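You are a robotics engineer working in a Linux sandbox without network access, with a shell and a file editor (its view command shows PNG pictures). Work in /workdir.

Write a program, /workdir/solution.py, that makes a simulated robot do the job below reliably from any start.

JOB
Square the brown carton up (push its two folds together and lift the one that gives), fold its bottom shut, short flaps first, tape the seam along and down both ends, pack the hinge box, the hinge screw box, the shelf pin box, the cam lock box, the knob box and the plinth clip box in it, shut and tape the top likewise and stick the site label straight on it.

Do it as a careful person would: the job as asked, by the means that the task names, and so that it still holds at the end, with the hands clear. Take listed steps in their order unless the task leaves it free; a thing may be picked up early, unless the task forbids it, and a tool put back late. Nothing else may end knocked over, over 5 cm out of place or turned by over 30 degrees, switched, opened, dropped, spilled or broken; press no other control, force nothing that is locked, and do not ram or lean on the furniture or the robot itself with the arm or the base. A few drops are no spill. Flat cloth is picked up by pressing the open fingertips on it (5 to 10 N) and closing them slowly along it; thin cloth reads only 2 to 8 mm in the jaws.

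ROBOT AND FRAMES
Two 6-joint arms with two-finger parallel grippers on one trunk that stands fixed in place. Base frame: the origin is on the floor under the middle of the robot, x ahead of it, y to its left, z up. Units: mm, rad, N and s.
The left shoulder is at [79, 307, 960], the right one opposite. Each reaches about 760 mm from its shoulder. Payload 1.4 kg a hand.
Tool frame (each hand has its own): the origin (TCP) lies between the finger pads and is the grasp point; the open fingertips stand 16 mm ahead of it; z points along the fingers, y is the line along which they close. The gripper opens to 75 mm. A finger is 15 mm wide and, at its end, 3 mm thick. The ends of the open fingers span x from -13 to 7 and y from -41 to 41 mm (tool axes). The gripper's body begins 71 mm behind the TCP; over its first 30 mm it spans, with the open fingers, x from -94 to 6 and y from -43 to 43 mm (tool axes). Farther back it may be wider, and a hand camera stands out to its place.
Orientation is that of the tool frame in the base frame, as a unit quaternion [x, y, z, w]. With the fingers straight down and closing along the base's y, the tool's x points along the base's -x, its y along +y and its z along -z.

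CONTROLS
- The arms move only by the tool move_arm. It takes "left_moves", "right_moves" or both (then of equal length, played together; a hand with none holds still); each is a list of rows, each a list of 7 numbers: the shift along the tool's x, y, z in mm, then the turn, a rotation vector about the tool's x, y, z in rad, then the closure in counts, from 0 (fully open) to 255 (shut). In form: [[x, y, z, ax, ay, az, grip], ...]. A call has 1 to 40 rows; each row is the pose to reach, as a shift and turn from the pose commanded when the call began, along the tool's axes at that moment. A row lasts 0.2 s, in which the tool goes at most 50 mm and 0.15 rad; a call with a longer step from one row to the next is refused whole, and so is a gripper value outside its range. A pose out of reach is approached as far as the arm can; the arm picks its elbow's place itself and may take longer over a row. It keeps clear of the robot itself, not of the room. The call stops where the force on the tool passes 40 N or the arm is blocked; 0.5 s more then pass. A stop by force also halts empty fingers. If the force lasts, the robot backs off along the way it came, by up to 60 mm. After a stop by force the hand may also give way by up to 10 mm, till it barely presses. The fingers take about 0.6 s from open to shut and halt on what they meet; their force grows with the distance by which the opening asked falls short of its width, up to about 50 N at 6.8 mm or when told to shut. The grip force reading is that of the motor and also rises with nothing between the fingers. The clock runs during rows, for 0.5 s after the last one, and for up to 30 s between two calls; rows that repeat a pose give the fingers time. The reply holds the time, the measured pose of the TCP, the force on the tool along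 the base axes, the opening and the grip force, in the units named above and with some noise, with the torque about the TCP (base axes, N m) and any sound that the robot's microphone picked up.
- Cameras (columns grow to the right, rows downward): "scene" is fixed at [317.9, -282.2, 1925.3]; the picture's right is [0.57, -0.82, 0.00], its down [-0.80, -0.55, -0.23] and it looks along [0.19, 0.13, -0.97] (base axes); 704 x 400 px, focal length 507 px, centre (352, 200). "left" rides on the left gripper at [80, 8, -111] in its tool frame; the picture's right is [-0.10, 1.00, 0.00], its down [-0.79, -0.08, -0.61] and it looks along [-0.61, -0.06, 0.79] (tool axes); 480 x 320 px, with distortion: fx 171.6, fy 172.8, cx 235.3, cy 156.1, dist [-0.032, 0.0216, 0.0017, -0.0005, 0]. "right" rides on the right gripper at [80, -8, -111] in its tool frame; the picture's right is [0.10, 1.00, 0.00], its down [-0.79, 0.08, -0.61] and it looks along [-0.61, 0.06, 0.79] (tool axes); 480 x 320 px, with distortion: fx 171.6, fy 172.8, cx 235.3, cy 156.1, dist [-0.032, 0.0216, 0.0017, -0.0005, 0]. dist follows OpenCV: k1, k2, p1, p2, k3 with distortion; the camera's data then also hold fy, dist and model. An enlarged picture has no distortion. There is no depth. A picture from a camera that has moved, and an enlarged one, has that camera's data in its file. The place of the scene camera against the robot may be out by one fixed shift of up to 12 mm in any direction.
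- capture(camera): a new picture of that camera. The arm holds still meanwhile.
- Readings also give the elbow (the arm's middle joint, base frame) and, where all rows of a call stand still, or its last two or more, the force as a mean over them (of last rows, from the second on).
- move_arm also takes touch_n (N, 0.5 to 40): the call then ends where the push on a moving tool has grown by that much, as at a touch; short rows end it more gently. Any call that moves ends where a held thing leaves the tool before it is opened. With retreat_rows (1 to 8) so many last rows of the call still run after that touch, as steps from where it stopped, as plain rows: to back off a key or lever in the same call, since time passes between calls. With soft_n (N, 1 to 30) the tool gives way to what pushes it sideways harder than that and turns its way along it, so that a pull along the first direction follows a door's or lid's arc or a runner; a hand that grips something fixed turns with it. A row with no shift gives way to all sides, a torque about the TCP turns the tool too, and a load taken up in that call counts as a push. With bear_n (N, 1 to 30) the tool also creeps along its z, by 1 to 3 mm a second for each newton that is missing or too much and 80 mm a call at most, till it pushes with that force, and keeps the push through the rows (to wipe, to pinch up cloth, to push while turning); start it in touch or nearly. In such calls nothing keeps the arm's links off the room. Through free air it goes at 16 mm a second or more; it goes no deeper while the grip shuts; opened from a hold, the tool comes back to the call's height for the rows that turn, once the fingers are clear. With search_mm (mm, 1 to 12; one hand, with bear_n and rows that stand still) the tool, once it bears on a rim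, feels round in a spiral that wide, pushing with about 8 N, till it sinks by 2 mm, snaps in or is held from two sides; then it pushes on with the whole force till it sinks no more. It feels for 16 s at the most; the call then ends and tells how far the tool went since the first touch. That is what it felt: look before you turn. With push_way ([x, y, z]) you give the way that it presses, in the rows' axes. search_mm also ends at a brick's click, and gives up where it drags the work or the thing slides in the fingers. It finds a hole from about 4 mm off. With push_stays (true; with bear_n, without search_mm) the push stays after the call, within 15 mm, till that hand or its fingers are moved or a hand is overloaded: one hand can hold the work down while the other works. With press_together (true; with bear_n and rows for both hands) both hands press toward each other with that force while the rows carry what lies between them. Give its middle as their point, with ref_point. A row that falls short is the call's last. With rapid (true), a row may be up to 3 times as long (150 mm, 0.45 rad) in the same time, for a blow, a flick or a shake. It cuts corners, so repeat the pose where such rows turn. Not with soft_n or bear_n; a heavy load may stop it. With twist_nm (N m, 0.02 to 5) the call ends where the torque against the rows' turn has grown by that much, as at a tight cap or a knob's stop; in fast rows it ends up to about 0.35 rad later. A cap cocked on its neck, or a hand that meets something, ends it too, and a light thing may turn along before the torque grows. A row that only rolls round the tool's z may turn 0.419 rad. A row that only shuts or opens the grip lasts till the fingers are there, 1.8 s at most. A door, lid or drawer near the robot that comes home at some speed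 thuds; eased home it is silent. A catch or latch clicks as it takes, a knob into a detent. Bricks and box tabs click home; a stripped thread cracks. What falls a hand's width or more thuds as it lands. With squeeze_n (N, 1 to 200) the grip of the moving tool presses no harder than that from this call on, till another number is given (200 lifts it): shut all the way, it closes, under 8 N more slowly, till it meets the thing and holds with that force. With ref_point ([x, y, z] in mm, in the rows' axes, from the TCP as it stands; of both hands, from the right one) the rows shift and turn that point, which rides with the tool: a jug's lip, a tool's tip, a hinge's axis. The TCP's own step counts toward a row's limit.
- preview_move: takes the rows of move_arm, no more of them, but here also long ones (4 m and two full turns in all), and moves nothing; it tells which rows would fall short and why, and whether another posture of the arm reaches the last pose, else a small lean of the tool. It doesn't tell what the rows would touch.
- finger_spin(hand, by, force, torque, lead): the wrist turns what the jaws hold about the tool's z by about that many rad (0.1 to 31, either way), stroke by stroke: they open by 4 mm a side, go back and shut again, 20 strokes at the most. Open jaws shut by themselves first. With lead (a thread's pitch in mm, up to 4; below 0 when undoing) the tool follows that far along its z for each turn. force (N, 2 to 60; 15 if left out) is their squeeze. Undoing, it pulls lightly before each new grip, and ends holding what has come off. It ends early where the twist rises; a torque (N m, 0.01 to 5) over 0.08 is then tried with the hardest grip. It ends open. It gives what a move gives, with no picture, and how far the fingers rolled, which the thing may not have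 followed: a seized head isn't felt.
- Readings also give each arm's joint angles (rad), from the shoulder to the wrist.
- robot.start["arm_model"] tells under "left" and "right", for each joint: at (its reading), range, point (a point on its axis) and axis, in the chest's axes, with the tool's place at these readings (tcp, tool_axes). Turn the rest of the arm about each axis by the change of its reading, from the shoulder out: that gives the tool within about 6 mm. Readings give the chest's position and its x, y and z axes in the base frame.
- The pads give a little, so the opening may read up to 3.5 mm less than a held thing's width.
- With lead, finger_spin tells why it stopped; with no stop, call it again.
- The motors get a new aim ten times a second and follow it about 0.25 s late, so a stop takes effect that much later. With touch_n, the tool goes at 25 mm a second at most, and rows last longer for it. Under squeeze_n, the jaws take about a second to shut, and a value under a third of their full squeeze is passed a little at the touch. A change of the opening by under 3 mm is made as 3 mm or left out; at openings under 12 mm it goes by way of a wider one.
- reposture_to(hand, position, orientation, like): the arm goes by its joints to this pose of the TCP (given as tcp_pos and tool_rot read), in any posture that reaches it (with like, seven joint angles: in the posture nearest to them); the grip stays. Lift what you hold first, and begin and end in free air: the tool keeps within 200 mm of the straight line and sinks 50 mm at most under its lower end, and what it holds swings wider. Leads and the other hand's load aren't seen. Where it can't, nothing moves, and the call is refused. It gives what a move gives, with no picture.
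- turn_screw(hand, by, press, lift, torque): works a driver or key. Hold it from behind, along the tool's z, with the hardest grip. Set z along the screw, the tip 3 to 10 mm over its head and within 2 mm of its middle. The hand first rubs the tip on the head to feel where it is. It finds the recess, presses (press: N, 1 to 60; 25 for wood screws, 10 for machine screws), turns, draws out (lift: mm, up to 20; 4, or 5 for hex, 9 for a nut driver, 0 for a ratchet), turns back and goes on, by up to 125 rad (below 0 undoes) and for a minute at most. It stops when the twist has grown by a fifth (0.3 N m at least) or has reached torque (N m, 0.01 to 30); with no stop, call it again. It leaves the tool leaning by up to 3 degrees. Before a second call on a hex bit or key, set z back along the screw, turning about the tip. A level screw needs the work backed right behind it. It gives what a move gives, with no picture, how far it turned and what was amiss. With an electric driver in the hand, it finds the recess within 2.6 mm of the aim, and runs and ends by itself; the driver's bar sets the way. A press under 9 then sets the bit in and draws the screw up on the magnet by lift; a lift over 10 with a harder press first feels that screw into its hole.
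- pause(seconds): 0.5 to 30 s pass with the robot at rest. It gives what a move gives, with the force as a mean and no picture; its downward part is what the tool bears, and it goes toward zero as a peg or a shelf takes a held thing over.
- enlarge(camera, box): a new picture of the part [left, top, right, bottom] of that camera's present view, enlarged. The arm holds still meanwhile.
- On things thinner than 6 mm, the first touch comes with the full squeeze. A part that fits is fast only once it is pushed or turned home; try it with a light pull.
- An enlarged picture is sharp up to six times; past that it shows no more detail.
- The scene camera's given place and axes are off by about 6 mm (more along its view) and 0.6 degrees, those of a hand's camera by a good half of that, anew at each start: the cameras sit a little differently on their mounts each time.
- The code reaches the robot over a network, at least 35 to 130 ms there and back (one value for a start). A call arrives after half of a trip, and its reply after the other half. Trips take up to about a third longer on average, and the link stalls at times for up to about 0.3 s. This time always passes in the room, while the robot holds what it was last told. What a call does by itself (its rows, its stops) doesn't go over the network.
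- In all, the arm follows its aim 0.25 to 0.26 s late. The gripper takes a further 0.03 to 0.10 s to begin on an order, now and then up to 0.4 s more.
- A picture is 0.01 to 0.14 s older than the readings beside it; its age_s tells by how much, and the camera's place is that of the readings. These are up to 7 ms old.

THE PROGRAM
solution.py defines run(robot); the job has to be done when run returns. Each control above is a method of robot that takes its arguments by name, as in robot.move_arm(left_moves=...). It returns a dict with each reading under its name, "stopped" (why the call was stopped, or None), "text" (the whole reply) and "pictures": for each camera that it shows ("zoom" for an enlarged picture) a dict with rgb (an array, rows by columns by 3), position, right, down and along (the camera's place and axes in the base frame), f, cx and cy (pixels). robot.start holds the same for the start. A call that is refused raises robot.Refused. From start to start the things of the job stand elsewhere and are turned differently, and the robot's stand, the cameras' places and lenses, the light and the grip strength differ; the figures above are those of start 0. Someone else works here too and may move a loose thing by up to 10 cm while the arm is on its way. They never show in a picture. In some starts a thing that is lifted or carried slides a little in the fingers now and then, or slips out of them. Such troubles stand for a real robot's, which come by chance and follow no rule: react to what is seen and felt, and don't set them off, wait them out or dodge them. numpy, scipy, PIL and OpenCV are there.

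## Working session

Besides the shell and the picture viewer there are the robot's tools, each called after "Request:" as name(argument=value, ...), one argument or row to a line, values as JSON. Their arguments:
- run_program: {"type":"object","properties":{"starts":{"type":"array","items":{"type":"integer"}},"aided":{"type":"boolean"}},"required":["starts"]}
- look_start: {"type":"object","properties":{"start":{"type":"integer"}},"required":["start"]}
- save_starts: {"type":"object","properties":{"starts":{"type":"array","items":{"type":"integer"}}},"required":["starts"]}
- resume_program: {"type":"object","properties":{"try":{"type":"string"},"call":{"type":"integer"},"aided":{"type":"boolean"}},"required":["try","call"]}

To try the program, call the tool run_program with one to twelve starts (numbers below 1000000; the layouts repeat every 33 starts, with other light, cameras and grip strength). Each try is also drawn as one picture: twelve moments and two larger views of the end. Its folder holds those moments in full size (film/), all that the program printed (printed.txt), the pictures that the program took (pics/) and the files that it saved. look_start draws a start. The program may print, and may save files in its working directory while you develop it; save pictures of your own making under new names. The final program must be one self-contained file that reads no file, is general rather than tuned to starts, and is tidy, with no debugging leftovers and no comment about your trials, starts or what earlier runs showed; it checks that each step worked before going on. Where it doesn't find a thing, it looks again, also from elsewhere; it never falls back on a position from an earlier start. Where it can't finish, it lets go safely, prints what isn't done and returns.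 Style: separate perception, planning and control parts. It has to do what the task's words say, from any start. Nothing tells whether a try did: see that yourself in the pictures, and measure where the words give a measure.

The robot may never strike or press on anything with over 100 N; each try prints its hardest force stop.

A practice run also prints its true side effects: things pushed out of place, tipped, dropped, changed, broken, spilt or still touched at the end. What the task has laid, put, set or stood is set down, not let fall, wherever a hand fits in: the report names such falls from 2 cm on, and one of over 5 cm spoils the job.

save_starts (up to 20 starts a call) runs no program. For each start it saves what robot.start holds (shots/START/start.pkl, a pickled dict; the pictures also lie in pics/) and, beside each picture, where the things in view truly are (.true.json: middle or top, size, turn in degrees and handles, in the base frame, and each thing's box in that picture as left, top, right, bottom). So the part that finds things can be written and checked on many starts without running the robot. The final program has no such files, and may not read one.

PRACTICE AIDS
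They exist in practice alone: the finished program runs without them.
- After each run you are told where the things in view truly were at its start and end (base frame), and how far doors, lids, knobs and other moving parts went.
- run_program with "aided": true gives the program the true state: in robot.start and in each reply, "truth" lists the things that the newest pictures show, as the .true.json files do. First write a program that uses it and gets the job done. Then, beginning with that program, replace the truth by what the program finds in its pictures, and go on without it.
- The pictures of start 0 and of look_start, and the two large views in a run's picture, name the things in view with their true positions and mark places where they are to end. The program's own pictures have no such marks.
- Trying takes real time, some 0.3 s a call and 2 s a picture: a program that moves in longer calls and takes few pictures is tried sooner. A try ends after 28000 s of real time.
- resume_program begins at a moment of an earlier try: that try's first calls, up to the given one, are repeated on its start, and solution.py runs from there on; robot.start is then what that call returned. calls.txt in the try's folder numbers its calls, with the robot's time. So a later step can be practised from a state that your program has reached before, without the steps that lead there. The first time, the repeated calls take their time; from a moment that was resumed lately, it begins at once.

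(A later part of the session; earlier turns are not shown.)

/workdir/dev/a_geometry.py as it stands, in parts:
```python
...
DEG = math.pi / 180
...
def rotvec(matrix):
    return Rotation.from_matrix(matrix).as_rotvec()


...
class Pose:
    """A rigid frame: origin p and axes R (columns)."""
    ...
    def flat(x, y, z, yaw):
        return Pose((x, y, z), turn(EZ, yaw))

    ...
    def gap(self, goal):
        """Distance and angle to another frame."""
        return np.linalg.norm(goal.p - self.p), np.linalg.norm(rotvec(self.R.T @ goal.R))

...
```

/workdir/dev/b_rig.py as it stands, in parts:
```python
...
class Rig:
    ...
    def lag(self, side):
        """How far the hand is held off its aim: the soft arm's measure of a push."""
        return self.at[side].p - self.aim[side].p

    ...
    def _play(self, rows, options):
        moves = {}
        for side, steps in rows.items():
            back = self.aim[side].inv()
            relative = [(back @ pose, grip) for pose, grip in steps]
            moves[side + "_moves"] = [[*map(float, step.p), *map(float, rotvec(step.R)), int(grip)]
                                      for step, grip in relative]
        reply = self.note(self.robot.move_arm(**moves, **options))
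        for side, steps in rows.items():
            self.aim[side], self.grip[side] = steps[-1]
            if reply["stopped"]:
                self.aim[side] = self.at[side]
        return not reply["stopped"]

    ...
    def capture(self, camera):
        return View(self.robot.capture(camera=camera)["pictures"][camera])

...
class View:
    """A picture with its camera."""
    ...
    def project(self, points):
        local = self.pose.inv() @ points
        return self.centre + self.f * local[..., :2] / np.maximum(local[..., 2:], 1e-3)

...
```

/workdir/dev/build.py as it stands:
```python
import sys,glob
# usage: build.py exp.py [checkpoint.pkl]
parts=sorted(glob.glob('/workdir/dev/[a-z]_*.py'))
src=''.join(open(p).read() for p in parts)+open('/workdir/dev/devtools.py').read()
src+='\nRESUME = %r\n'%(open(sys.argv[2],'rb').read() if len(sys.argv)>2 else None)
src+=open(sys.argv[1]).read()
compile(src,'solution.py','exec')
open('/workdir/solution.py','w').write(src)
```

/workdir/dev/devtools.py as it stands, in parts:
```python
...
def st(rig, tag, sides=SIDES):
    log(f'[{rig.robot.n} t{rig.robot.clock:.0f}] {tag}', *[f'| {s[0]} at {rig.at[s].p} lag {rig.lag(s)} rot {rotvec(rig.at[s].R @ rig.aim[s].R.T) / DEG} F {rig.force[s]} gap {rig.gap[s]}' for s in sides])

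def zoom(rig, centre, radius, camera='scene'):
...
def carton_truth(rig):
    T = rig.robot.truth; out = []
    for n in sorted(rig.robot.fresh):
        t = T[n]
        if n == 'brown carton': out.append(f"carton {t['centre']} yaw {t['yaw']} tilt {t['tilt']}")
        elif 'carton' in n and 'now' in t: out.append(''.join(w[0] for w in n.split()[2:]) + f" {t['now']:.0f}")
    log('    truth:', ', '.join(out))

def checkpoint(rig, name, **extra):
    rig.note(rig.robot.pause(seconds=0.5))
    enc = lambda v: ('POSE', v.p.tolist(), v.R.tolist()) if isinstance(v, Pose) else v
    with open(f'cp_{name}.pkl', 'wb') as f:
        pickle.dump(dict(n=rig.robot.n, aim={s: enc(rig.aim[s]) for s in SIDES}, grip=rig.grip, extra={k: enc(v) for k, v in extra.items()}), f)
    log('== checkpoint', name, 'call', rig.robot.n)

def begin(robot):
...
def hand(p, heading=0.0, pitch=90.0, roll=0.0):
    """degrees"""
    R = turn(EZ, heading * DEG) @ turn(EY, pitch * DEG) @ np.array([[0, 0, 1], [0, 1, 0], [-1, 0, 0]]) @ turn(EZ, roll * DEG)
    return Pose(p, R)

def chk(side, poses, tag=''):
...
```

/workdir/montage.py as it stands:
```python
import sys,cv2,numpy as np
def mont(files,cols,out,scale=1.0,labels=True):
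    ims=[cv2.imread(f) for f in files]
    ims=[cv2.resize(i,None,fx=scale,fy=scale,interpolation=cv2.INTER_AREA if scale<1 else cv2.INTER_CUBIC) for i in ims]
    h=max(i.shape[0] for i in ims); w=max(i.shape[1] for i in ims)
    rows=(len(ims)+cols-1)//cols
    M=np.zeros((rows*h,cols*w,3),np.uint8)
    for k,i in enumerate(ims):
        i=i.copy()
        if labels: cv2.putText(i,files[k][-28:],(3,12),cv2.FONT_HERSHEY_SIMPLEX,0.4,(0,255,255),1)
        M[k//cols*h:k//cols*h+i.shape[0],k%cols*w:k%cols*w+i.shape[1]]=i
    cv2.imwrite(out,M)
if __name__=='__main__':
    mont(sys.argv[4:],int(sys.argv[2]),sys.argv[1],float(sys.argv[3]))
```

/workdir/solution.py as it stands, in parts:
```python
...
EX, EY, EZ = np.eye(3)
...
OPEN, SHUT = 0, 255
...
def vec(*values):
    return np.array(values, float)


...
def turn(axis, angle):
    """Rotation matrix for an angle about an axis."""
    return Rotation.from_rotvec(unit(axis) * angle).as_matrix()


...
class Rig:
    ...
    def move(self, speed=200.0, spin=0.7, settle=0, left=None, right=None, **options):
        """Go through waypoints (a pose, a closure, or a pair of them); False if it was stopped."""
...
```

```bash
cd /workdir; R=$(ls -d runs/* | tail -1); ls $R $R/pics | grep -v json; cat $R/log.txt; python3 montage.py /tmp/m.png 3 0.9 $R/pics/*_zoom.png
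```

```text
runs/005_start10:
calls.txt
film
film.png
log.txt
pics
printed.txt
solution.py

runs/005_start10/pics:
000_left.png
000_right.png
000_scene.png
005_scene.png
006_zoom.png
007_zoom.png
009_zoom.png
010_zoom.png
013_zoom.png
014_zoom.png
015_right.png
017_right.png
020_right.png
021_zoom.png
023_right.png
024_zoom.png
026_right.png
027_zoom.png
[3 t6] pose | r at [ 585.9 -247.7 1020.5] lag [-1.6  0.6  2. ] rot [0.4 0.  0. ] F [-2.6  0.2  1.4] gap 75.0
[585.9, -247.7, 1020.5] [[0.2649946302355204, -0.0002457603836259689, 0.96424985639002], [-0.07966832338469995, 0.996575339044432, 0.0221484053048278], [-0.9609530707560131, -0.08268937785658985, 0.2640675341541997]]
[7 t8] pose | r at [ 586.8 -248.2 1018.7] lag [-0.7  0.1  0.2] rot [0.1 0.  0.1] F [-0.2  0.5 -0.1] gap 0.0
[586.8, -248.2, 1018.7] [[0.26503003509921486, -0.0010787464965709842, 0.9642395536386718], [-0.0836627838451719, 0.9962024127963305, 0.024109984198361523], [-0.960603778409488, -0.0870608353093705, 0.26393330949436766]]
   ?? out of reach  right 0 [ 587.5 -248.3 1018.5] [ 14.   37.6 126.2 -89.5 -12.1 -98.7]
   !! 10 move_arm right hand out of reach, approached as far as the arm can: row 12 (row 12: joint 4 at its end (1 is at the shoulder); short by 2.0 mm and 0.07 rad)
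[10 t11] pose | r at [ 588.2 -248.8 1021.6] lag [ 0.7 -0.5  3.1] rot [3.9 0.5 0.8] F [-0.2 -0.2  0.8] gap 0.0
[588.2, -248.8, 1021.6] [[0.014394928025359965, 0.25695871520642416, 0.9663151684241578], [-0.999675001624992, -0.016636916815415848, 0.01931590342048295], [0.021039894800525982, -0.966279168604157, 0.25663571682141606]]
[16 t17] gun | r at [ 484.5 -554.1  884.2] lag [  4.5   5.9 -15.8] rot [3.4 0.3 0.8] F [-7.9  4.7 -0.6] gap 75.0
[19 t19] gun | r at [ 526.3 -631.4  859. ] lag [  6.3   8.6 -21. ] rot [3.6 0.6 0.9] F [-9.3  8.3 -1.6] gap 75.0
   ?? out of reach  right 0 [ 620. -560.  850.] None
   !! 22 move_arm right hand out of reach, approached as far as the arm can: row 7 (row 7: the arm is stretched; short by 16.0 mm and 0.122 rad)
[22 t21] gun | r at [ 598.8 -570.3  841.3] lag [-21.2 -10.3  -8.7] rot [ 5.4  1.7 15.5] F [-1.8 -0.7  0.9] gap 75.0
```

View /tmp/m.png

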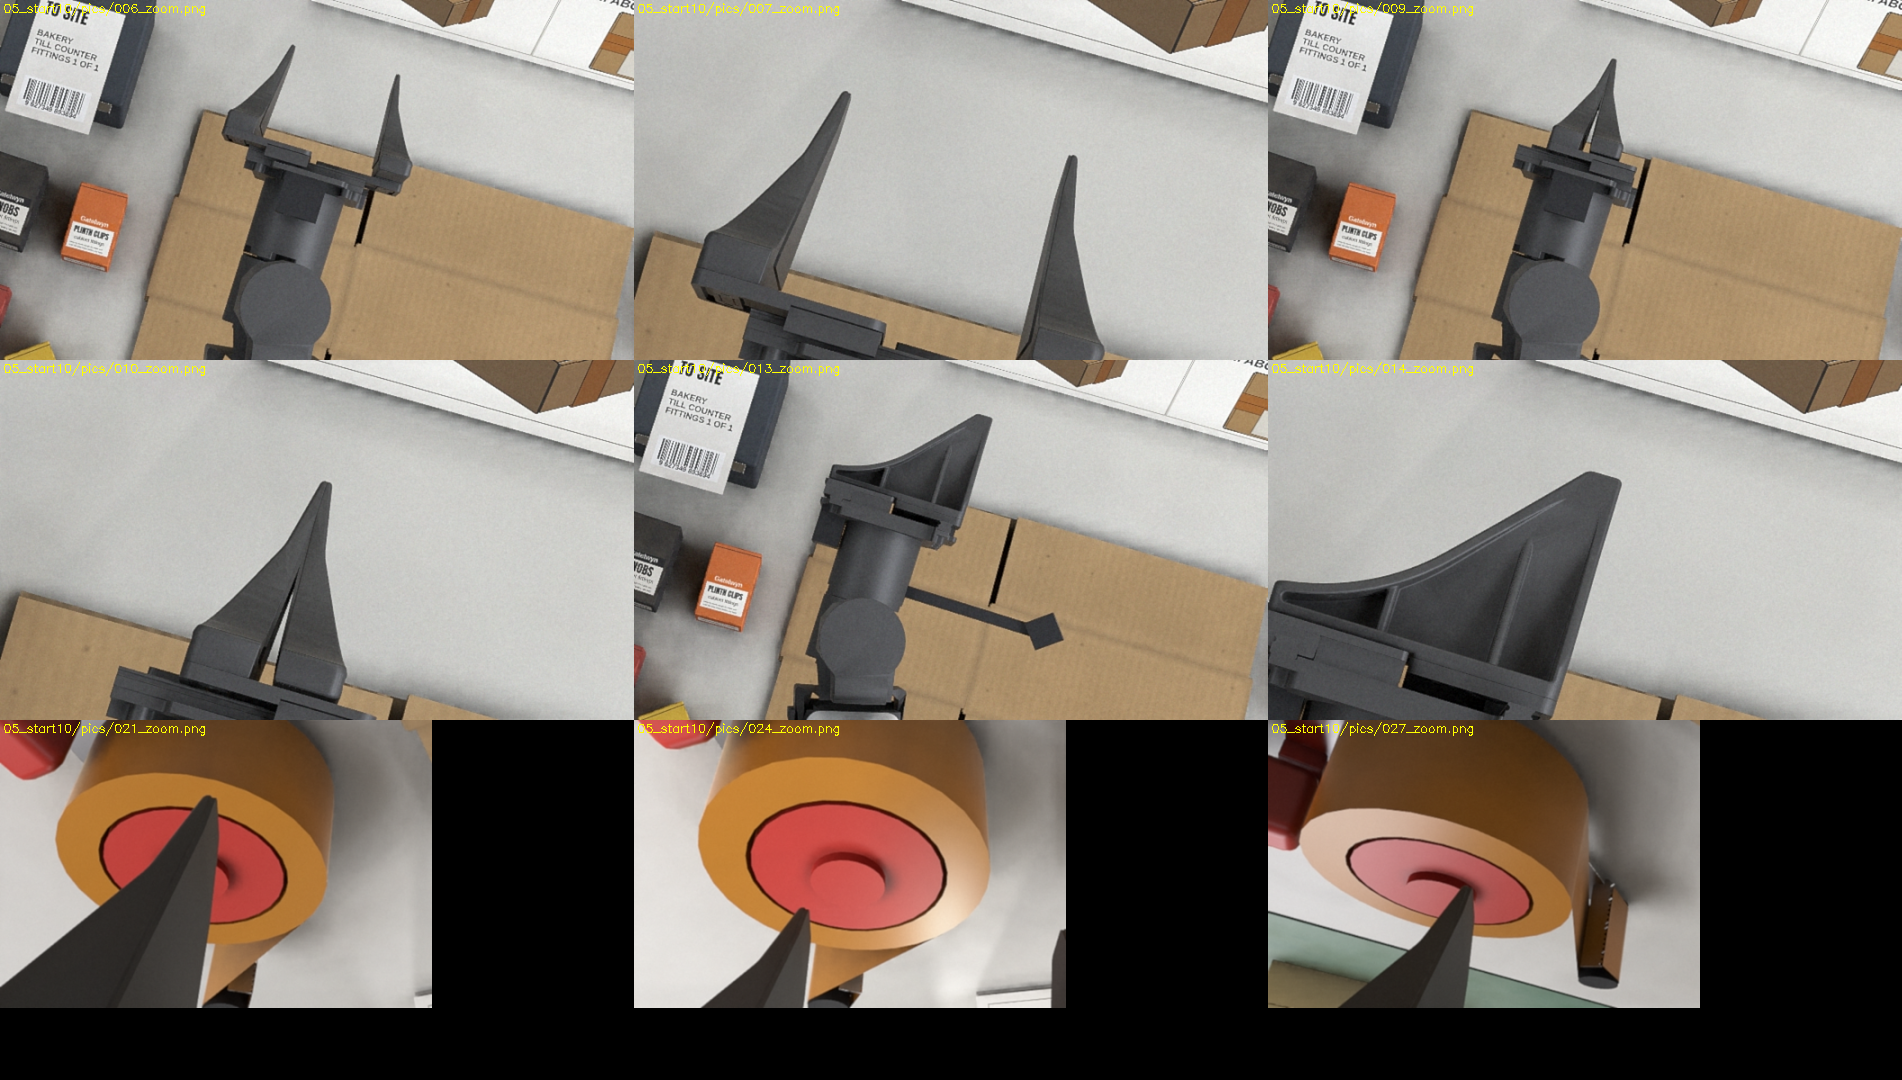

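```bash
cd /workdir/dev && python3 - <<'E'
import re
s=open('b_rig.py').read()
s=s.replace('''            if reply["stopped"]:
                self.aim[side] = self.at[side]
''','''            if reply["stopped"] or side + " hand out of reach" in reply["text"]:
                self.aim[side] = self.at[side]
''')
open('b_rig.py','w').write(s)
E
cat > off.py <<'E'
# offline helpers
import glob,json,pickle,os
for _p in sorted(glob.glob('/workdir/dev/[a-z]_*.py')): exec(compile(open(_p).read(),_p,'exec'))
RESUME=None
exec(open('/workdir/dev/devtools.py').read())
def log(*a): print(*a)
def load(path):
    j=json.load(open(path[:-4]+'.json')); j['rgb']=cv2.imread(path)[...,::-1]
    return View(j)
def rect(v,frame,ur,vr,res,grid=10):
    """picture of the frame's xy plane: x to the right, y down"""
    us=np.arange(ur[0],ur[1],res);vs=np.arange(vr[0],vr[1],res)
    U,V=np.meshgrid(us,vs); px=v.project(frame@np.stack([U,V,U*0],-1)).astype('f4')
    im=cv2.remap(v.rgb[...,::-1].copy(),px[...,0],px[...,1],cv2.INTER_CUBIC)
    if grid:
      for u in range(int(math.ceil(ur[0]/grid))*grid,int(ur[1]),grid):
        for w in range(int(math.ceil(vr[0]/grid))*grid,int(vr[1]),grid):
            c=(int(round((u-ur[0])/res)),int(round((w-vr[0])/res)))
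            big=u%(5*grid)==0 and w%(5*grid)==0
            cv2.circle(im,c,2 if big else 1,(0,0,255) if big else (255,80,0),-1)
            if big: cv2.putText(im,f'{u},{w}',(c[0]+2,c[1]-3),0,0.35,(0,200,0),1)
    return im
def stack(ims,cols):
    h=max(i.shape[0] for i in ims); w=max(i.shape[1] for i in ims)
    M=np.zeros((-(-len(ims)//cols)*h,cols*w,3),np.uint8)
    for k,i in enumerate(ims): M[k//cols*h:k//cols*h+i.shape[0],k%cols*w:k%cols*w+i.shape[1]]=i
    return M
E
cat > t.py <<'E'
from off import *
v=load('../runs/003_start10/pics/005_zoom.png')
G=Pose.flat(513,-666,794,2*DEG)@Pose((0,0,0),np.diag([1,-1,-1]))
a=rect(v,G,(-160,160),(-90,90),0.35)
v=load('../runs/003_start10/pics/006_zoom.png')
b=rect(v,G,(70,170),(0,70),0.14)
P=Pose([588.2, -248.8, 1021.6],[[0.014394928025359965, 0.25695871520642416, 0.9663151684241578], [-0.999675001624992, -0.016636916815415848, 0.01931590342048295], [0.021039894800525982, -0.966279168604157, 0.25663571682141606]])
c=rect(load('../runs/005_start10/pics/013_zoom.png'),P@Pose((0,0,0),[[0,1,0],[0,0,1],[1,0,0]]),(-230,30),(-110,100),0.4)
P=Pose([585.9, -247.7, 1020.5],[[0.2649946302355204, -0.0002457603836259689, 0.96424985639002], [-0.07966832338469995, 0.996575339044432, 0.0221484053048278], [-0.9609530707560131, -0.08268937785658985, 0.2640675341541997]])
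d=rect(load('../runs/005_start10/pics/006_zoom.png'),P@Pose((-20,0,0),[[0,0,-1],[0,1,0],[1,0,0]]),(-230,30),(-100,100),0.4)
cv2.imwrite('/tmp/m.png',stack([a,b,c,d],2))
E
python3 t.py
```

```text
(no output)
```

View /tmp/m.png

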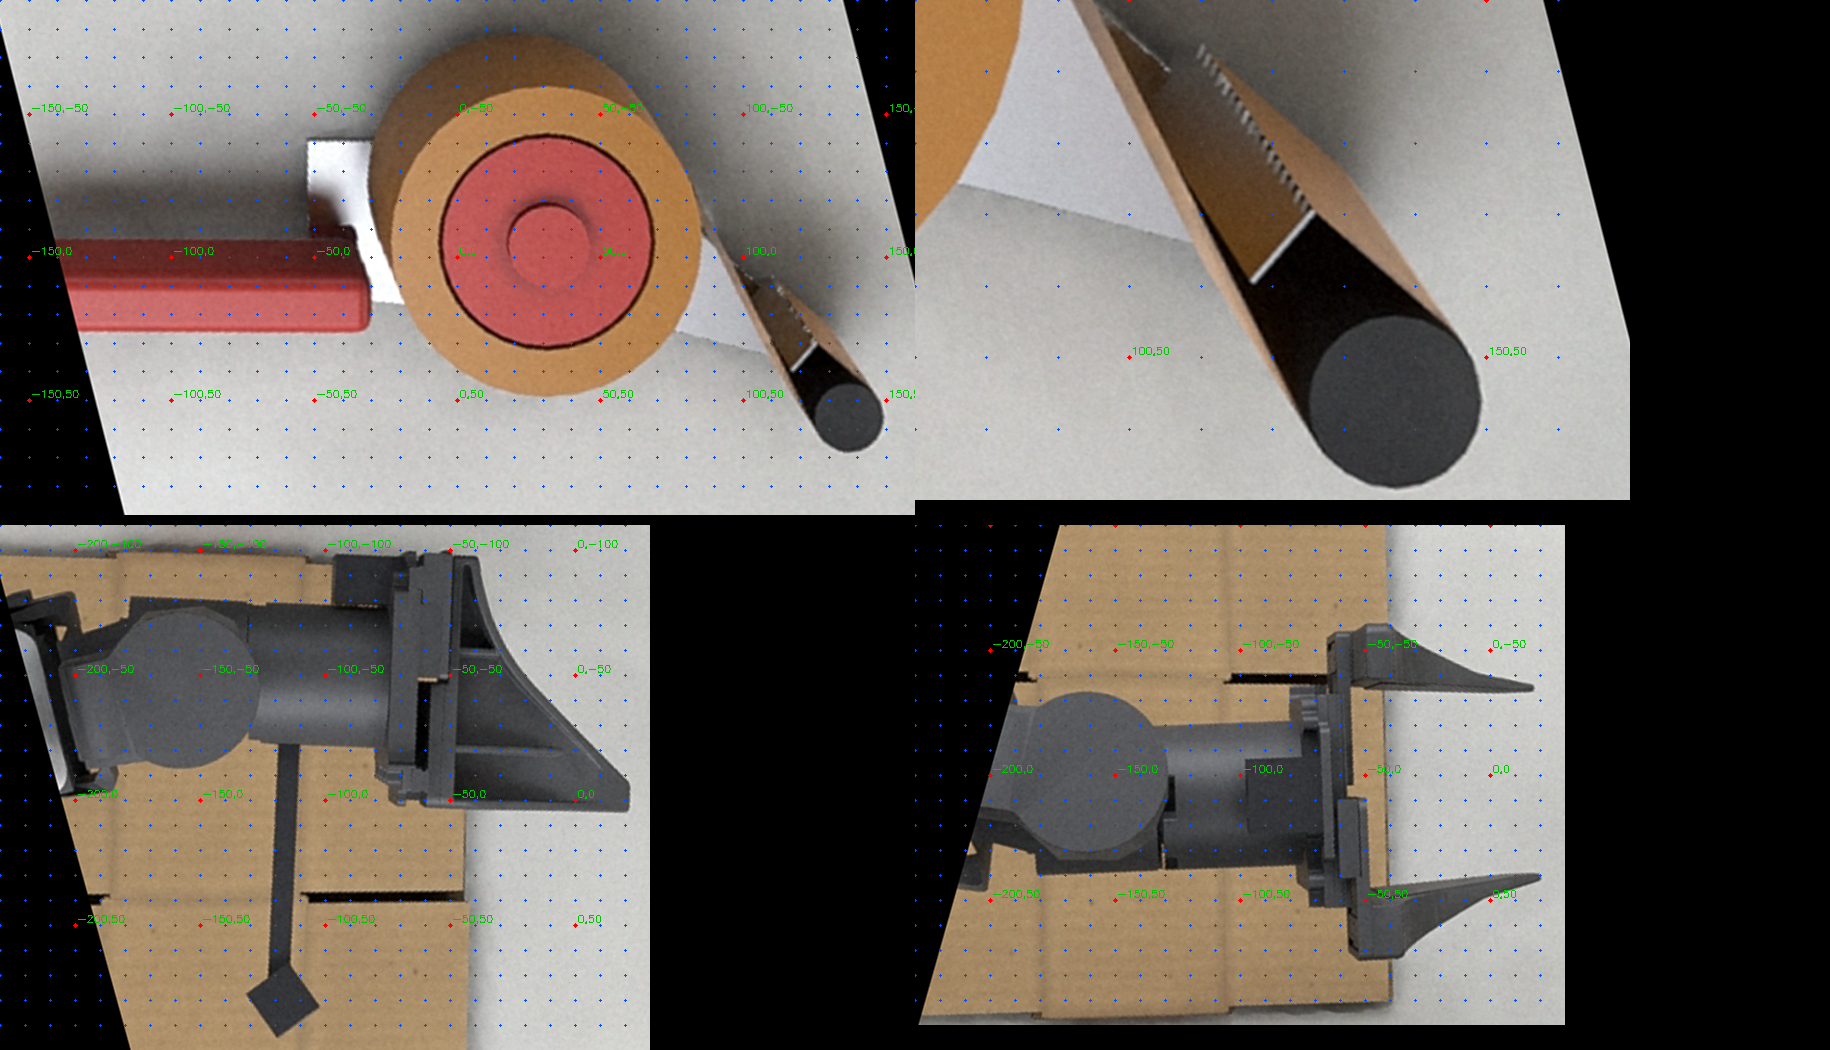

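```bash
cd /workdir/dev
cat >> devtools.py <<'E'

TIP = vec(-2, 0, 16)
def tipat(p, R):
    R = R.R if isinstance(R, Pose) else R
    return Pose(np.asarray(p, float) - R @ TIP, R)
E
cat > exp/e2.py <<'E'
def run(robot):
    rig,_=begin(robot)
    t=rig.robot.truth['brown carton']; C=Pose.flat(*t['centre'][:2],740,(t['yaw']+90)*DEG)
    mid=C@(0,-60,80)
    RL=hand((0,0,0),-55,60,0).R
    def RR(lean): return C.R@turn(EX,lean*DEG)@hand((0,0,0),0,85,0).R
    L=lambda y,z: tipat(C@(0,y,z),RL)
    R=lambda y,z,lean=15: tipat(C@(0,y,z),RR(lean))
    rig.move(left=chk('left',[(L(138,120),SHUT),L(138,20)]),right=chk('right',[(R(-305,120),SHUT),R(-305,20)]))
    st(rig,'above')
    rig.move(left=L(138,-2),right=R(-305,-2),speed=40,settle=2); st(rig,'down'); zoom(rig,mid,200)
    rig.move(left=L(126,-1),right=R(-285,0),speed=40,settle=2); st(rig,'press'); zoom(rig,mid,200); carton_truth(rig)
    def arc(a):
        r=np.interp(a,[0,20,60,180],[165,163,152,150]); b=(a-np.interp(a,[0,20,60],[3,5,3]))*DEG
        return R(-120-r*math.cos(b),max(0,3+r*math.sin(b)),np.interp(a,[0,60],[15,25]))
    last=0
    for a in (10,30,60,90):
        rig.move(right=chk('right',[arc(x) for x in range(last+5,a+1,5)]),speed=70,settle=2); last=a
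        st(rig,f'arc {a}'); zoom(rig,mid,200); carton_truth(rig)
    checkpoint(rig,'at90',C=C)
    for a in (90,100,110,120):
        rig.move(right=chk('right',[arc(x) for x in range(last,a+1,5)]),speed=70,settle=2)
        st(rig,f'arc {a}'); zoom(rig,mid,200); carton_truth(rig)
        last=a-30
        rig.move(right=[arc(x) for x in range(a,last-1,-5)],speed=70,settle=2)
        st(rig,f'back {last}'); zoom(rig,mid,200); carton_truth(rig)
E
python3 build.py exp/e2.py
cat > show.sh <<'E'
#!/bin/bash
# show.sh [cols] [scale] [pattern]
cd /workdir; R=$(ls -d runs/* | tail -1); echo $R; cat $R/log.txt; tail -5 $R/printed.txt; python3 montage.py /tmp/m.png ${1:-4} ${2:-0.65} $R/pics/${3:-*_zoom}.png
E
chmod +x show.sh
```

```text
(no output)
```

Request:
run_program(
  starts=[7],
  aided=true,
)

```text
start 7: the program ran to its end; ended at 40 s after 33 calls; force stops 0; side effects: none; picture: runs/006_start7/film.png
truly, at the start (base frame, mm): brown carton middle [411.0, -120.0, 742.0], turned -90.0 degrees; hinge box middle [405.0, 319.0, 758.0], turned -64.0 degrees; brown carton inside top [366.0, -120.0, 828.0], turned -90.0 degrees; hinge screw box middle [342.0, 158.0, 756.0], turned 165.0 degrees; shelf pin box middle [289.0, 64.0, 754.0], turned 177.0 degrees; cam lock box middle [524.0, 317.0, 757.0], turned -144.0 degrees; knob box middle [295.0, 280.0, 759.0], turned 122.0 degrees; plinth clip box middle [437.0, 108.0, 757.0], turned -72.0 degrees; site label middle [580.0, 127.0, 815.0], turned -111.0 degrees; brown carton left bottom flap middle [321.0, -84.0, 749.0], turned to 0.0 degrees (shut 90.0, open 0.0); brown carton front bottom flap middle [317.0, -119.0, 742.0], turned to 0.0 degrees (shut 90.0, open 0.0); brown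 carton left wall middle [411.0, -85.0, 749.0], turned to 2.0 degrees (shut 90.0, open 0.0); brown carton back bottom flap middle [316.0, -289.0, 752.0], turned to 0.0 degrees (shut 90.0, open 0.0); brown carton left top flap middle [501.0, -86.0, 749.0], turned to 0.0 degrees (shut 90.0, open 0.0); brown carton front top flap middle [505.0, -121.0, 742.0], turned to 0.0 degrees (shut 90.0, open 0.0); brown carton back wall middle [410.0, -290.0, 752.0], turned to 178.0 degrees (shut 90.0, open 0.0)
truly, at the end (base frame, mm): brown carton middle [410.0, -114.0, 742.0], turned -91.0 degrees; hinge box middle [405.0, 319.0, 758.0], turned -64.0 degrees; brown carton inside top [366.0, -113.0, 828.0], turned -91.0 degrees; hinge screw box middle [342.0, 158.0, 756.0], turned 165.0 degrees; shelf pin box middle [289.0, 64.0, 754.0], turned 177.0 degrees; cam lock box middle [524.0, 317.0, 757.0], turned -144.0 degrees; knob box middle [295.0, 280.0, 759.0], turned 122.0 degrees; plinth clip box middle [437.0, 108.0, 757.0], turned -72.0 degrees; site label middle [580.0, 127.0, 815.0], turned -111.0 degrees; brown carton left wall middle [411.0, -79.0, 749.0], turned to 2.0 degrees (shut 90.0, open 0.0); brown carton left bottom flap middle [321.0, -77.0, 749.0], turned to 0.0 degrees (shut 90.0, open 0.0); brown carton left top flap middle [501.0, -80.0, 749.0], turned to 0.0 degrees (shut 90.0, open 0.0); brown carton front bottom flap middle [317.0, -112.0, 742.0], turned to 0.0 degrees (shut 90.0, open 0.0); brown carton back wall middle [408.0, -284.0, 752.0], turned to 178.0 degrees (shut 90.0, open 0.0); brown carton front top flap middle [504.0, -115.0, 742.0], turned to 0.0 degrees (shut 90.0, open 0.0); brown carton back top flap middle [502.0, -285.0, 752.0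], turned to 0.0 degrees (shut 90.0, open 0.0)
truly, parts that move: brown carton left bottom flap turns from 90 (shut) to 0 (open) degrees: 0 at the start, 0 to 0 on the way, 0 at the end; brown carton front bottom flap turns from 90 (shut) to 0 (open) degrees: 0 at the start, 0 to 0 on the way, 0 at the end; brown carton left wall turns from 90 (shut) to 0 (open) degrees: 2 at the start, 2 to 2 on the way, 2 at the end; brown carton back bottom flap turns from 90 (shut) to 0 (open) degrees: 0 at the start, 0 to 0 on the way, 0 at the end; brown carton left top flap turns from 90 (shut) to 0 (open) degrees: 0 at the start, 0 to 0 on the way, 0 at the end; brown carton front top flap turns from 90 (shut) to 0 (open) degrees: 0 at the start, 0 to 0 on the way, 0 at the end; brown carton back wall turns from 90 (shut) to 0 (open) degrees: 178 at the start, 178 to 178 on the way, 178 at the end; brown carton back top flap turns from 90 (shut) to 0 (open) degrees: 0 at the start, 0 to 0 on the way, 0 at the end
```

```bash
/workdir/dev/show.sh
```

```text
runs/006_start7
[3 t5] above | l at [404.6  27.  775.2] lag [-0.8  1.   2.3] rot [-0.  -0.3  0.3] F [ 2.2 -0.4  0. ] gap 0.0 | r at [ 406.7 -431.2  779.3] lag [-0.9 -2.1  4.1] rot [-0.4 -0.3  0. ] F [1.3 0.7 1.1] gap 0.0
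[4 t7] down | l at [405.4  27.7 755.2] lag [-0.   1.7  4.3] rot [ 0.1 -0.2  0.4] F [-2.2  1.9  4.5] gap 0.0 | r at [ 408.  -430.6  757.1] lag [ 0.4 -1.5  3.9] rot [-0.4 -0.2  0.1] F [-1.6  0.9  1.4] gap 0.0
[7 t9] press | l at [404.4  25.5 755.4] lag [-1.  11.5  3.5] rot [1.8 0.3 1. ] F [-3.2  4.4  4.3] gap 0.0 | r at [ 409.  -415.6  755.2] lag [ 1.4 -6.5 -0. ] rot [-1.  -0.3  0.1] F [ 2.3 -2.5  1.3] gap 0.0
    truth: carton [411.0, -120.0, 742.0] yaw -90.0 tilt 0, bbf 0, btf 0, bw 178, lbf 0, ltf 0, lw 2
[9 t10] arc 10 | l at [404.3  25.5 755.4] lag [-1.1 11.5  3.5] rot [1.8 0.3 1. ] F [-2.6  4.2  4.5] gap 0.0 | r at [ 406.6 -408.4  771.6] lag [-1.  -0.8 -3.6] rot [-0.2  0.2  0.1] F [ 0.1  0.2 -1.6] gap 0.0
    truth: carton [410.0, -114.0, 742.0] yaw -91.0 tilt 0, bbf 0, btf 0, bw 178, lbf 0, ltf 0, lw 2
[11 t12] arc 30 | l at [404.3  25.5 755.4] lag [-1.1 11.5  3.5] rot [1.8 0.3 1. ] F [-2.6  3.9  4.5] gap 0.0 | r at [ 405.4 -391.8  822.5] lag [-2.2 -1.8 -4.3] rot [-0.3  0.2  0.2] F [ 0.3 -0.4 -1.3] gap 0.0
    truth: carton [410.0, -114.0, 742.0] yaw -91.0 tilt 0, bbf 0, btf 0, bw 178, lbf 0, ltf 0, lw 2
[13 t16] arc 60 | l at [404.3  25.5 755.4] lag [-1.1 11.5  3.5] rot [1.8 0.3 1. ] F [-2.6  4.1  4.5] gap 0.0 | r at [ 408.3 -331.4  881.9] lag [ 0.7 -2.  -2.9] rot [-0.2  0.4  0.2] F [ 1.1 -0.9 -0.8] gap 0.0
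    truth: carton [410.0, -114.0, 742.0] yaw -91.0 tilt 0, bbf 0, btf 0, bw 178, fbf 0, lbf 0, ltf 0, lw 2
[15 t18] arc 90 | l at [404.3  25.5 755.4] lag [-1.1 11.5  3.5] rot [1.8 0.3 1. ] F [-2.1  3.8  4.3] gap 0.0 | r at [ 407.4 -255.3  906.1] lag [-0.2 -0.7 -2.5] rot [0.1 0.4 0.1] F [ 3.5 -1.2  0.5] gap 0.0
    truth: carton [410.0, -114.0, 742.0] yaw -91.0 tilt 0, btf 0, bw 178, fbf 0, ftf 0, lbf 0, ltf 0, lw 2
== checkpoint at90 call 17
[18 t20] arc 90 | l at [404.3  25.5 755.4] lag [-1.1 11.5  3.5] rot [1.8 0.3 1. ] F [-2.5  4.3  4.3] gap 0.0 | r at [ 407.4 -255.3  906.1] lag [-0.2 -0.7 -2.5] rot [0.1 0.4 0.1] F [ 1.2 -0.5  0.4] gap 0.0
    truth: carton [410.0, -114.0, 742.0] yaw -91.0 tilt 0, btf 0, bw 178, fbf 0, ftf 0, lbf 0, ltf 0, lw 2
[20 t23] back 60 | l at [404.3  25.5 755.4] lag [-1.1 11.5  3.5] rot [1.8 0.3 1. ] F [-2.5  4.2  3.9] gap 0.0 | r at [ 405.5 -328.7  886. ] lag [-2.1  0.7  1.2] rot [-0.3  0.2 -0. ] F [-1.7  1.2  0.1] gap 0.0
    truth: carton [410.0, -114.0, 742.0] yaw -91.0 tilt 0, bbf 0, btf 0, bw 178, fbf 0, lbf 0, ltf 0, lw 2
[22 t26] arc 100 | l at [404.4  25.5 755.4] lag [-1.  11.5  3.5] rot [1.8 0.3 1. ] F [-2.3  4.   4.3] gap 0.0 | r at [ 405.9 -228.8  906.2] lag [-1.7 -0.6 -1.3] rot [0.2 0.5 0.2] F [ 3.  -0.7  0.5] gap 0.0
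    truth: carton [410.0, -114.0, 742.0] yaw -91.0 tilt 0, bbf 0, bw 178, fbf 0, ftf 0, lbf 0, ltf 0, lw 2
[24 t28] back 70 | l at [404.4  25.5 755.4] lag [-1.  11.5  3.5] rot [1.8 0.3 1. ] F [-2.3  4.   4.2] gap 0.0 | r at [ 406.9 -305.8  898.9] lag [-0.7  0.2  1.8] rot [-0.5  0.2  0.1] F [-3.1  0.9 -0.4] gap 0.0
    truth: carton [410.0, -114.0, 742.0] yaw -91.0 tilt 0, btf 0, bw 178, fbf 0, ftf 0, lbf 0, ltf 0, lw 2
[26 t31] arc 110 | l at [404.4  25.4 755.4] lag [-1.  11.4  3.5] rot [1.8 0.3 1. ] F [-2.6  3.7  3.8] gap 0.0 | r at [ 408.1 -201.4  902.7] lag [0.5 1.1 0.9] rot [0.1 0.4 0.1] F [ 1.4 -0.2  0.7] gap 0.0
    truth: carton [410.0, -114.0, 742.0] yaw -91.0 tilt 0, bbf 0, bw 178, fbf 0, ftf 0, lbf 0, ltf 0, lw 2
[28 t34] back 80 | l at [404.4  25.4 755.4] lag [-1.  11.4  3.5] rot [1.9 0.3 0.9] F [-2.2  3.8  3.9] gap 0.0 | r at [ 408.5 -279.7  905.4] lag [0.9 1.1 0.3] rot [-0.4  0.1  0. ] F [-2.4  0.9  0.2] gap 0.0
    truth: carton [410.0, -114.0, 742.0] yaw -91.0 tilt 0, btf 0, bw 178, fbf 0, ftf 0, lbf 0, ltf 0, lw 2
[30 t37] arc 120 | l at [406.1  19.1 757.1] lag [0.7 5.1 5.2] rot [ 0.8 -0.4  0.4] F [-2.5  2.5  2.2] gap 0.0 | r at [ 409.  -177.8  894.5] lag [1.4 0.3 2.7] rot [ 0.3 -0.4  0.1] F [-0.6 -0.3  0.8] gap 0.0
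    truth: carton [410.0, -114.0, 742.0] yaw -91.0 tilt 0, btf 0, bw 178, fbf 0, ftf 0, lbf 0, ltf 0, lw 2
[32 t39] back 90 | l at [406.1  19.1 757.1] lag [0.7 5.1 5.2] rot [ 0.8 -0.4  0.4] F [-2.6  2.6  2.1] gap 0.0 | r at [ 408.8 -253.7  908.2] lag [ 1.2  0.9 -0.4] rot [-0.2 -0.2  0. ] F [-4.5  1.1 -0.5] gap 0.0
    truth: carton [410.0, -114.0, 742.0] yaw -91.0 tilt 0, btf 0, bw 178, fbf 0, ftf 0, lbf 0, ltf 0, lw 2
```

View /tmp/m.png

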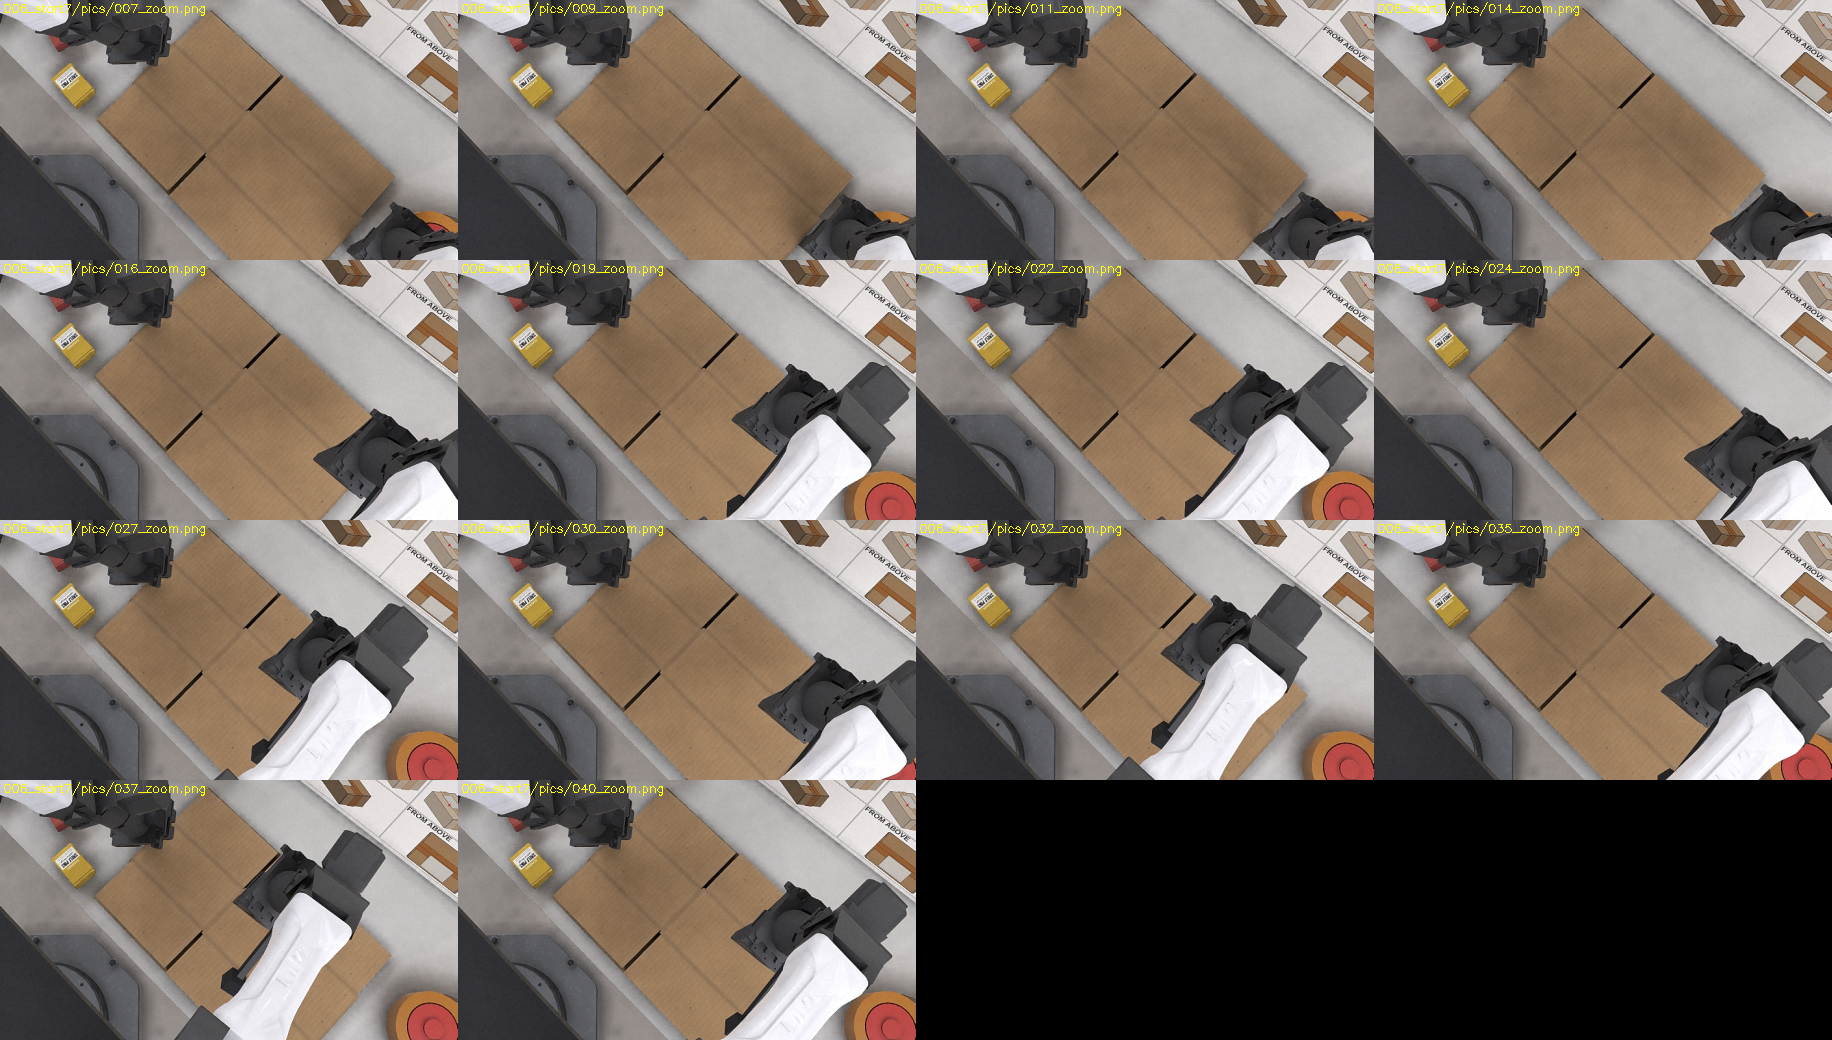

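```bash
cd /workdir/dev && python3 - <<'E'
s=open('devtools.py').read()
s=s.replace('''f'| {s[0]} at {rig.at[s].p} lag {rig.lag(s)} rot {rotvec(rig.at[s].R @ rig.aim[s].R.T) / DEG} F {rig.force[s]} gap {rig.gap[s]}' for s in sides])''',
'''f'| {s[0]} {I(rig.at[s].p)} lag {I(rig.lag(s))} rot {I(rotvec(rig.at[s].R @ rig.aim[s].R.T) / DEG)} F {I(rig.force[s])} g{rig.gap[s]:.1f}' for s in sides])

def I(v): return ','.join(str(int(round(x))) for x in v)''')
open('devtools.py','w').write(s)
E
cat > exp/e2.py <<'E'
def run(robot):
    rig,_=begin(robot)
    t=rig.robot.truth['brown carton']; C=Pose.flat(*t['centre'][:2],740,(t['yaw']+90)*DEG)
    mid=C@(0,-60,80)
    RL=hand((0,0,0),-55,60,0).R
    def RR(lean): return C.R@turn(EX,lean*DEG)@hand((0,0,0),0,85,0).R
    L=lambda y,z: tipat(C@(0,y,z),RL)
    R=lambda y,z,lean=20: tipat(C@(0,y,z),RR(lean))
    rig.move(left=chk('left',[(L(135,120),SHUT),L(135,20)]),right=chk('right',[(R(-305,120),SHUT),R(-305,20)]))
    rig.move(left=L(135,-6),right=R(-305,-6),speed=40,settle=2); st(rig,'down')
    zl=-6+rig.lag('left')[2]; zr=-6+rig.lag('right')[2]; log(zl,zr)
    rig.move(left=[L(135,zl+3),L(112,zl+2)],right=[R(-305,zr+3),R(-275,zr+2)],speed=40,settle=2); st(rig,'press'); zoom(rig,mid,200); carton_truth(rig)
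    def arc(a):
        r=np.interp(a,[0,20,60,180],[155,152,148,148]); b=(a-np.interp(a,[0,20,60],[0,3,3]))*DEG
        return R(-120-r*math.cos(b),max(0,3+r*math.sin(b)),np.interp(a,[0,60],[20,30]))
    last=0
    for a in (10,30,90):
        rig.move(right=chk('right',[arc(x) for x in range(last+5,a+1,5)]),left=L(112 if a<20 else 124,zl+1),speed=70,settle=2); last=a
        st(rig,f'arc {a}'); zoom(rig,mid,200); carton_truth(rig)
    checkpoint(rig,'at90',C=C)
    for a in (90,105,120):
        rig.move(right=chk('right',[arc(x) for x in range(last,a+1,5)]),speed=70,settle=2)
        st(rig,f'arc {a}'); zoom(rig,mid,200); carton_truth(rig)
        last=a-35
        rig.move(right=[arc(x) for x in range(a,last-1,-5)],speed=70,settle=2)
        log('back',last); rig.capture('scene'); carton_truth(rig)
E
python3 build.py exp/e2.py
```

```text
(no output)
```

Request:
run_program(
  starts=[7],
  aided=true,
)

```text
start 7: the program ran to its end; ended at 34 s after 26 calls; force stops 0; side effects: none; picture: runs/007_start7/film.png
truly, at the start (base frame, mm): brown carton middle [411.0, -120.0, 742.0], turned -90.0 degrees; hinge box middle [405.0, 319.0, 758.0], turned -64.0 degrees; brown carton inside top [366.0, -120.0, 828.0], turned -90.0 degrees; hinge screw box middle [342.0, 158.0, 756.0], turned 165.0 degrees; shelf pin box middle [289.0, 64.0, 754.0], turned 177.0 degrees; cam lock box middle [524.0, 317.0, 757.0], turned -144.0 degrees; knob box middle [295.0, 280.0, 759.0], turned 122.0 degrees; plinth clip box middle [437.0, 108.0, 757.0], turned -72.0 degrees; site label middle [580.0, 127.0, 815.0], turned -111.0 degrees; brown carton left bottom flap middle [321.0, -84.0, 749.0], turned to 0.0 degrees (shut 90.0, open 0.0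); brown carton front bottom flap middle [317.0, -119.0, 742.0], turned to 0.0 degrees (shut 90.0, open 0.0); brown carton left wall middle [411.0, -85.0, 749.0], turned to 2.0 degrees (shut 90.0, open 0.0); brown carton back bottom flap middle [316.0, -289.0, 752.0], turned to 0.0 degrees (shut 90.0, open 0.0); brown carton left top flap middle [501.0, -86.0, 749.0], turned to 0.0 degrees (shut 90.0, open 0.0); brown carton front top flap middle [505.0, -121.0, 742.0], turned to 0.0 degrees (shut 90.0, open 0.0); brown carton back wall middle [410.0, -290.0, 752.0], turned to 178.0 degrees (shut 90.0, open 0.0)
truly, at the end (base frame, mm): brown carton middle [420.0, -95.0, 742.0], turned -91.0 degrees; hinge box middle [405.0, 319.0, 758.0], turned -64.0 degrees; brown carton inside top [375.0, -94.0, 829.0], turned -91.0 degrees; hinge screw box middle [342.0, 158.0, 756.0], turned 165.0 degrees; shelf pin box middle [287.0, 81.0, 754.0], turned -176.0 degrees; cam lock box middle [524.0, 317.0, 757.0], turned -144.0 degrees; knob box middle [295.0, 280.0, 759.0], turned 122.0 degrees; plinth clip box middle [437.0, 108.0, 757.0], turned -72.0 degrees; site label middle [580.0, 127.0, 815.0], turned -111.0 degrees; brown carton left wall middle [421.0, -60.0, 749.0], turned to 2.0 degrees (shut 90.0, open 0.0); brown carton left bottom flap middle [331.0, -58.0, 748.0], turned to 0.3 degrees (shut 90.0, open 0.0); brown carton left top flap middle [511.0, -62.0, 748.0], turned to 0.2 degrees (shut 90.0, open 0.0); brown carton front bottom flap middle [326.0, -93.0, 742.0], turned to 0.0 degrees (shut 90.0, open 0.0); brown carton front top flap middle [514.0, -97.0, 742.0], turned to 0.0 degrees (shut 90.0, open 0.0); brown carton back wall middle [416.0, -265.0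, 752.0], turned to 178.0 degrees (shut 90.0, open 0.0); brown carton back bottom flap middle [322.0, -263.0, 751.0], turned to 0.4 degrees (shut 90.0, open 0.0)
truly, parts that move: brown carton left bottom flap turns from 90 (shut) to 0 (open) degrees: 0 at the start, 0 to 0.3 on the way, 0.3 at the end; brown carton front bottom flap turns from 90 (shut) to 0 (open) degrees: 0 at the start, 0 to 0 on the way, 0 at the end; brown carton left wall turns from 90 (shut) to 0 (open) degrees: 2 at the start, 2 to 2.1 on the way, 2 at the end; brown carton back bottom flap turns from 90 (shut) to 0 (open) degrees: 0 at the start, 0 to 0.4 on the way, 0.4 at the end; brown carton left top flap turns from 90 (shut) to 0 (open) degrees: 0 at the start, 0 to 0.2 on the way, 0.2 at the end; brown carton front top flap turns from 90 (shut) to 0 (open) degrees: 0 at the start, 0 to 0 on the way, 0 at the end; brown carton back wall turns from 90 (shut) to 0 (open) degrees: 178 at the start, 177.9 to 178 on the way, 178 at the end; brown carton back top flap turns from 90 (shut) to 0 (open) degrees: 0 at the start, 0 to 0 on the way, 0 at the end
```

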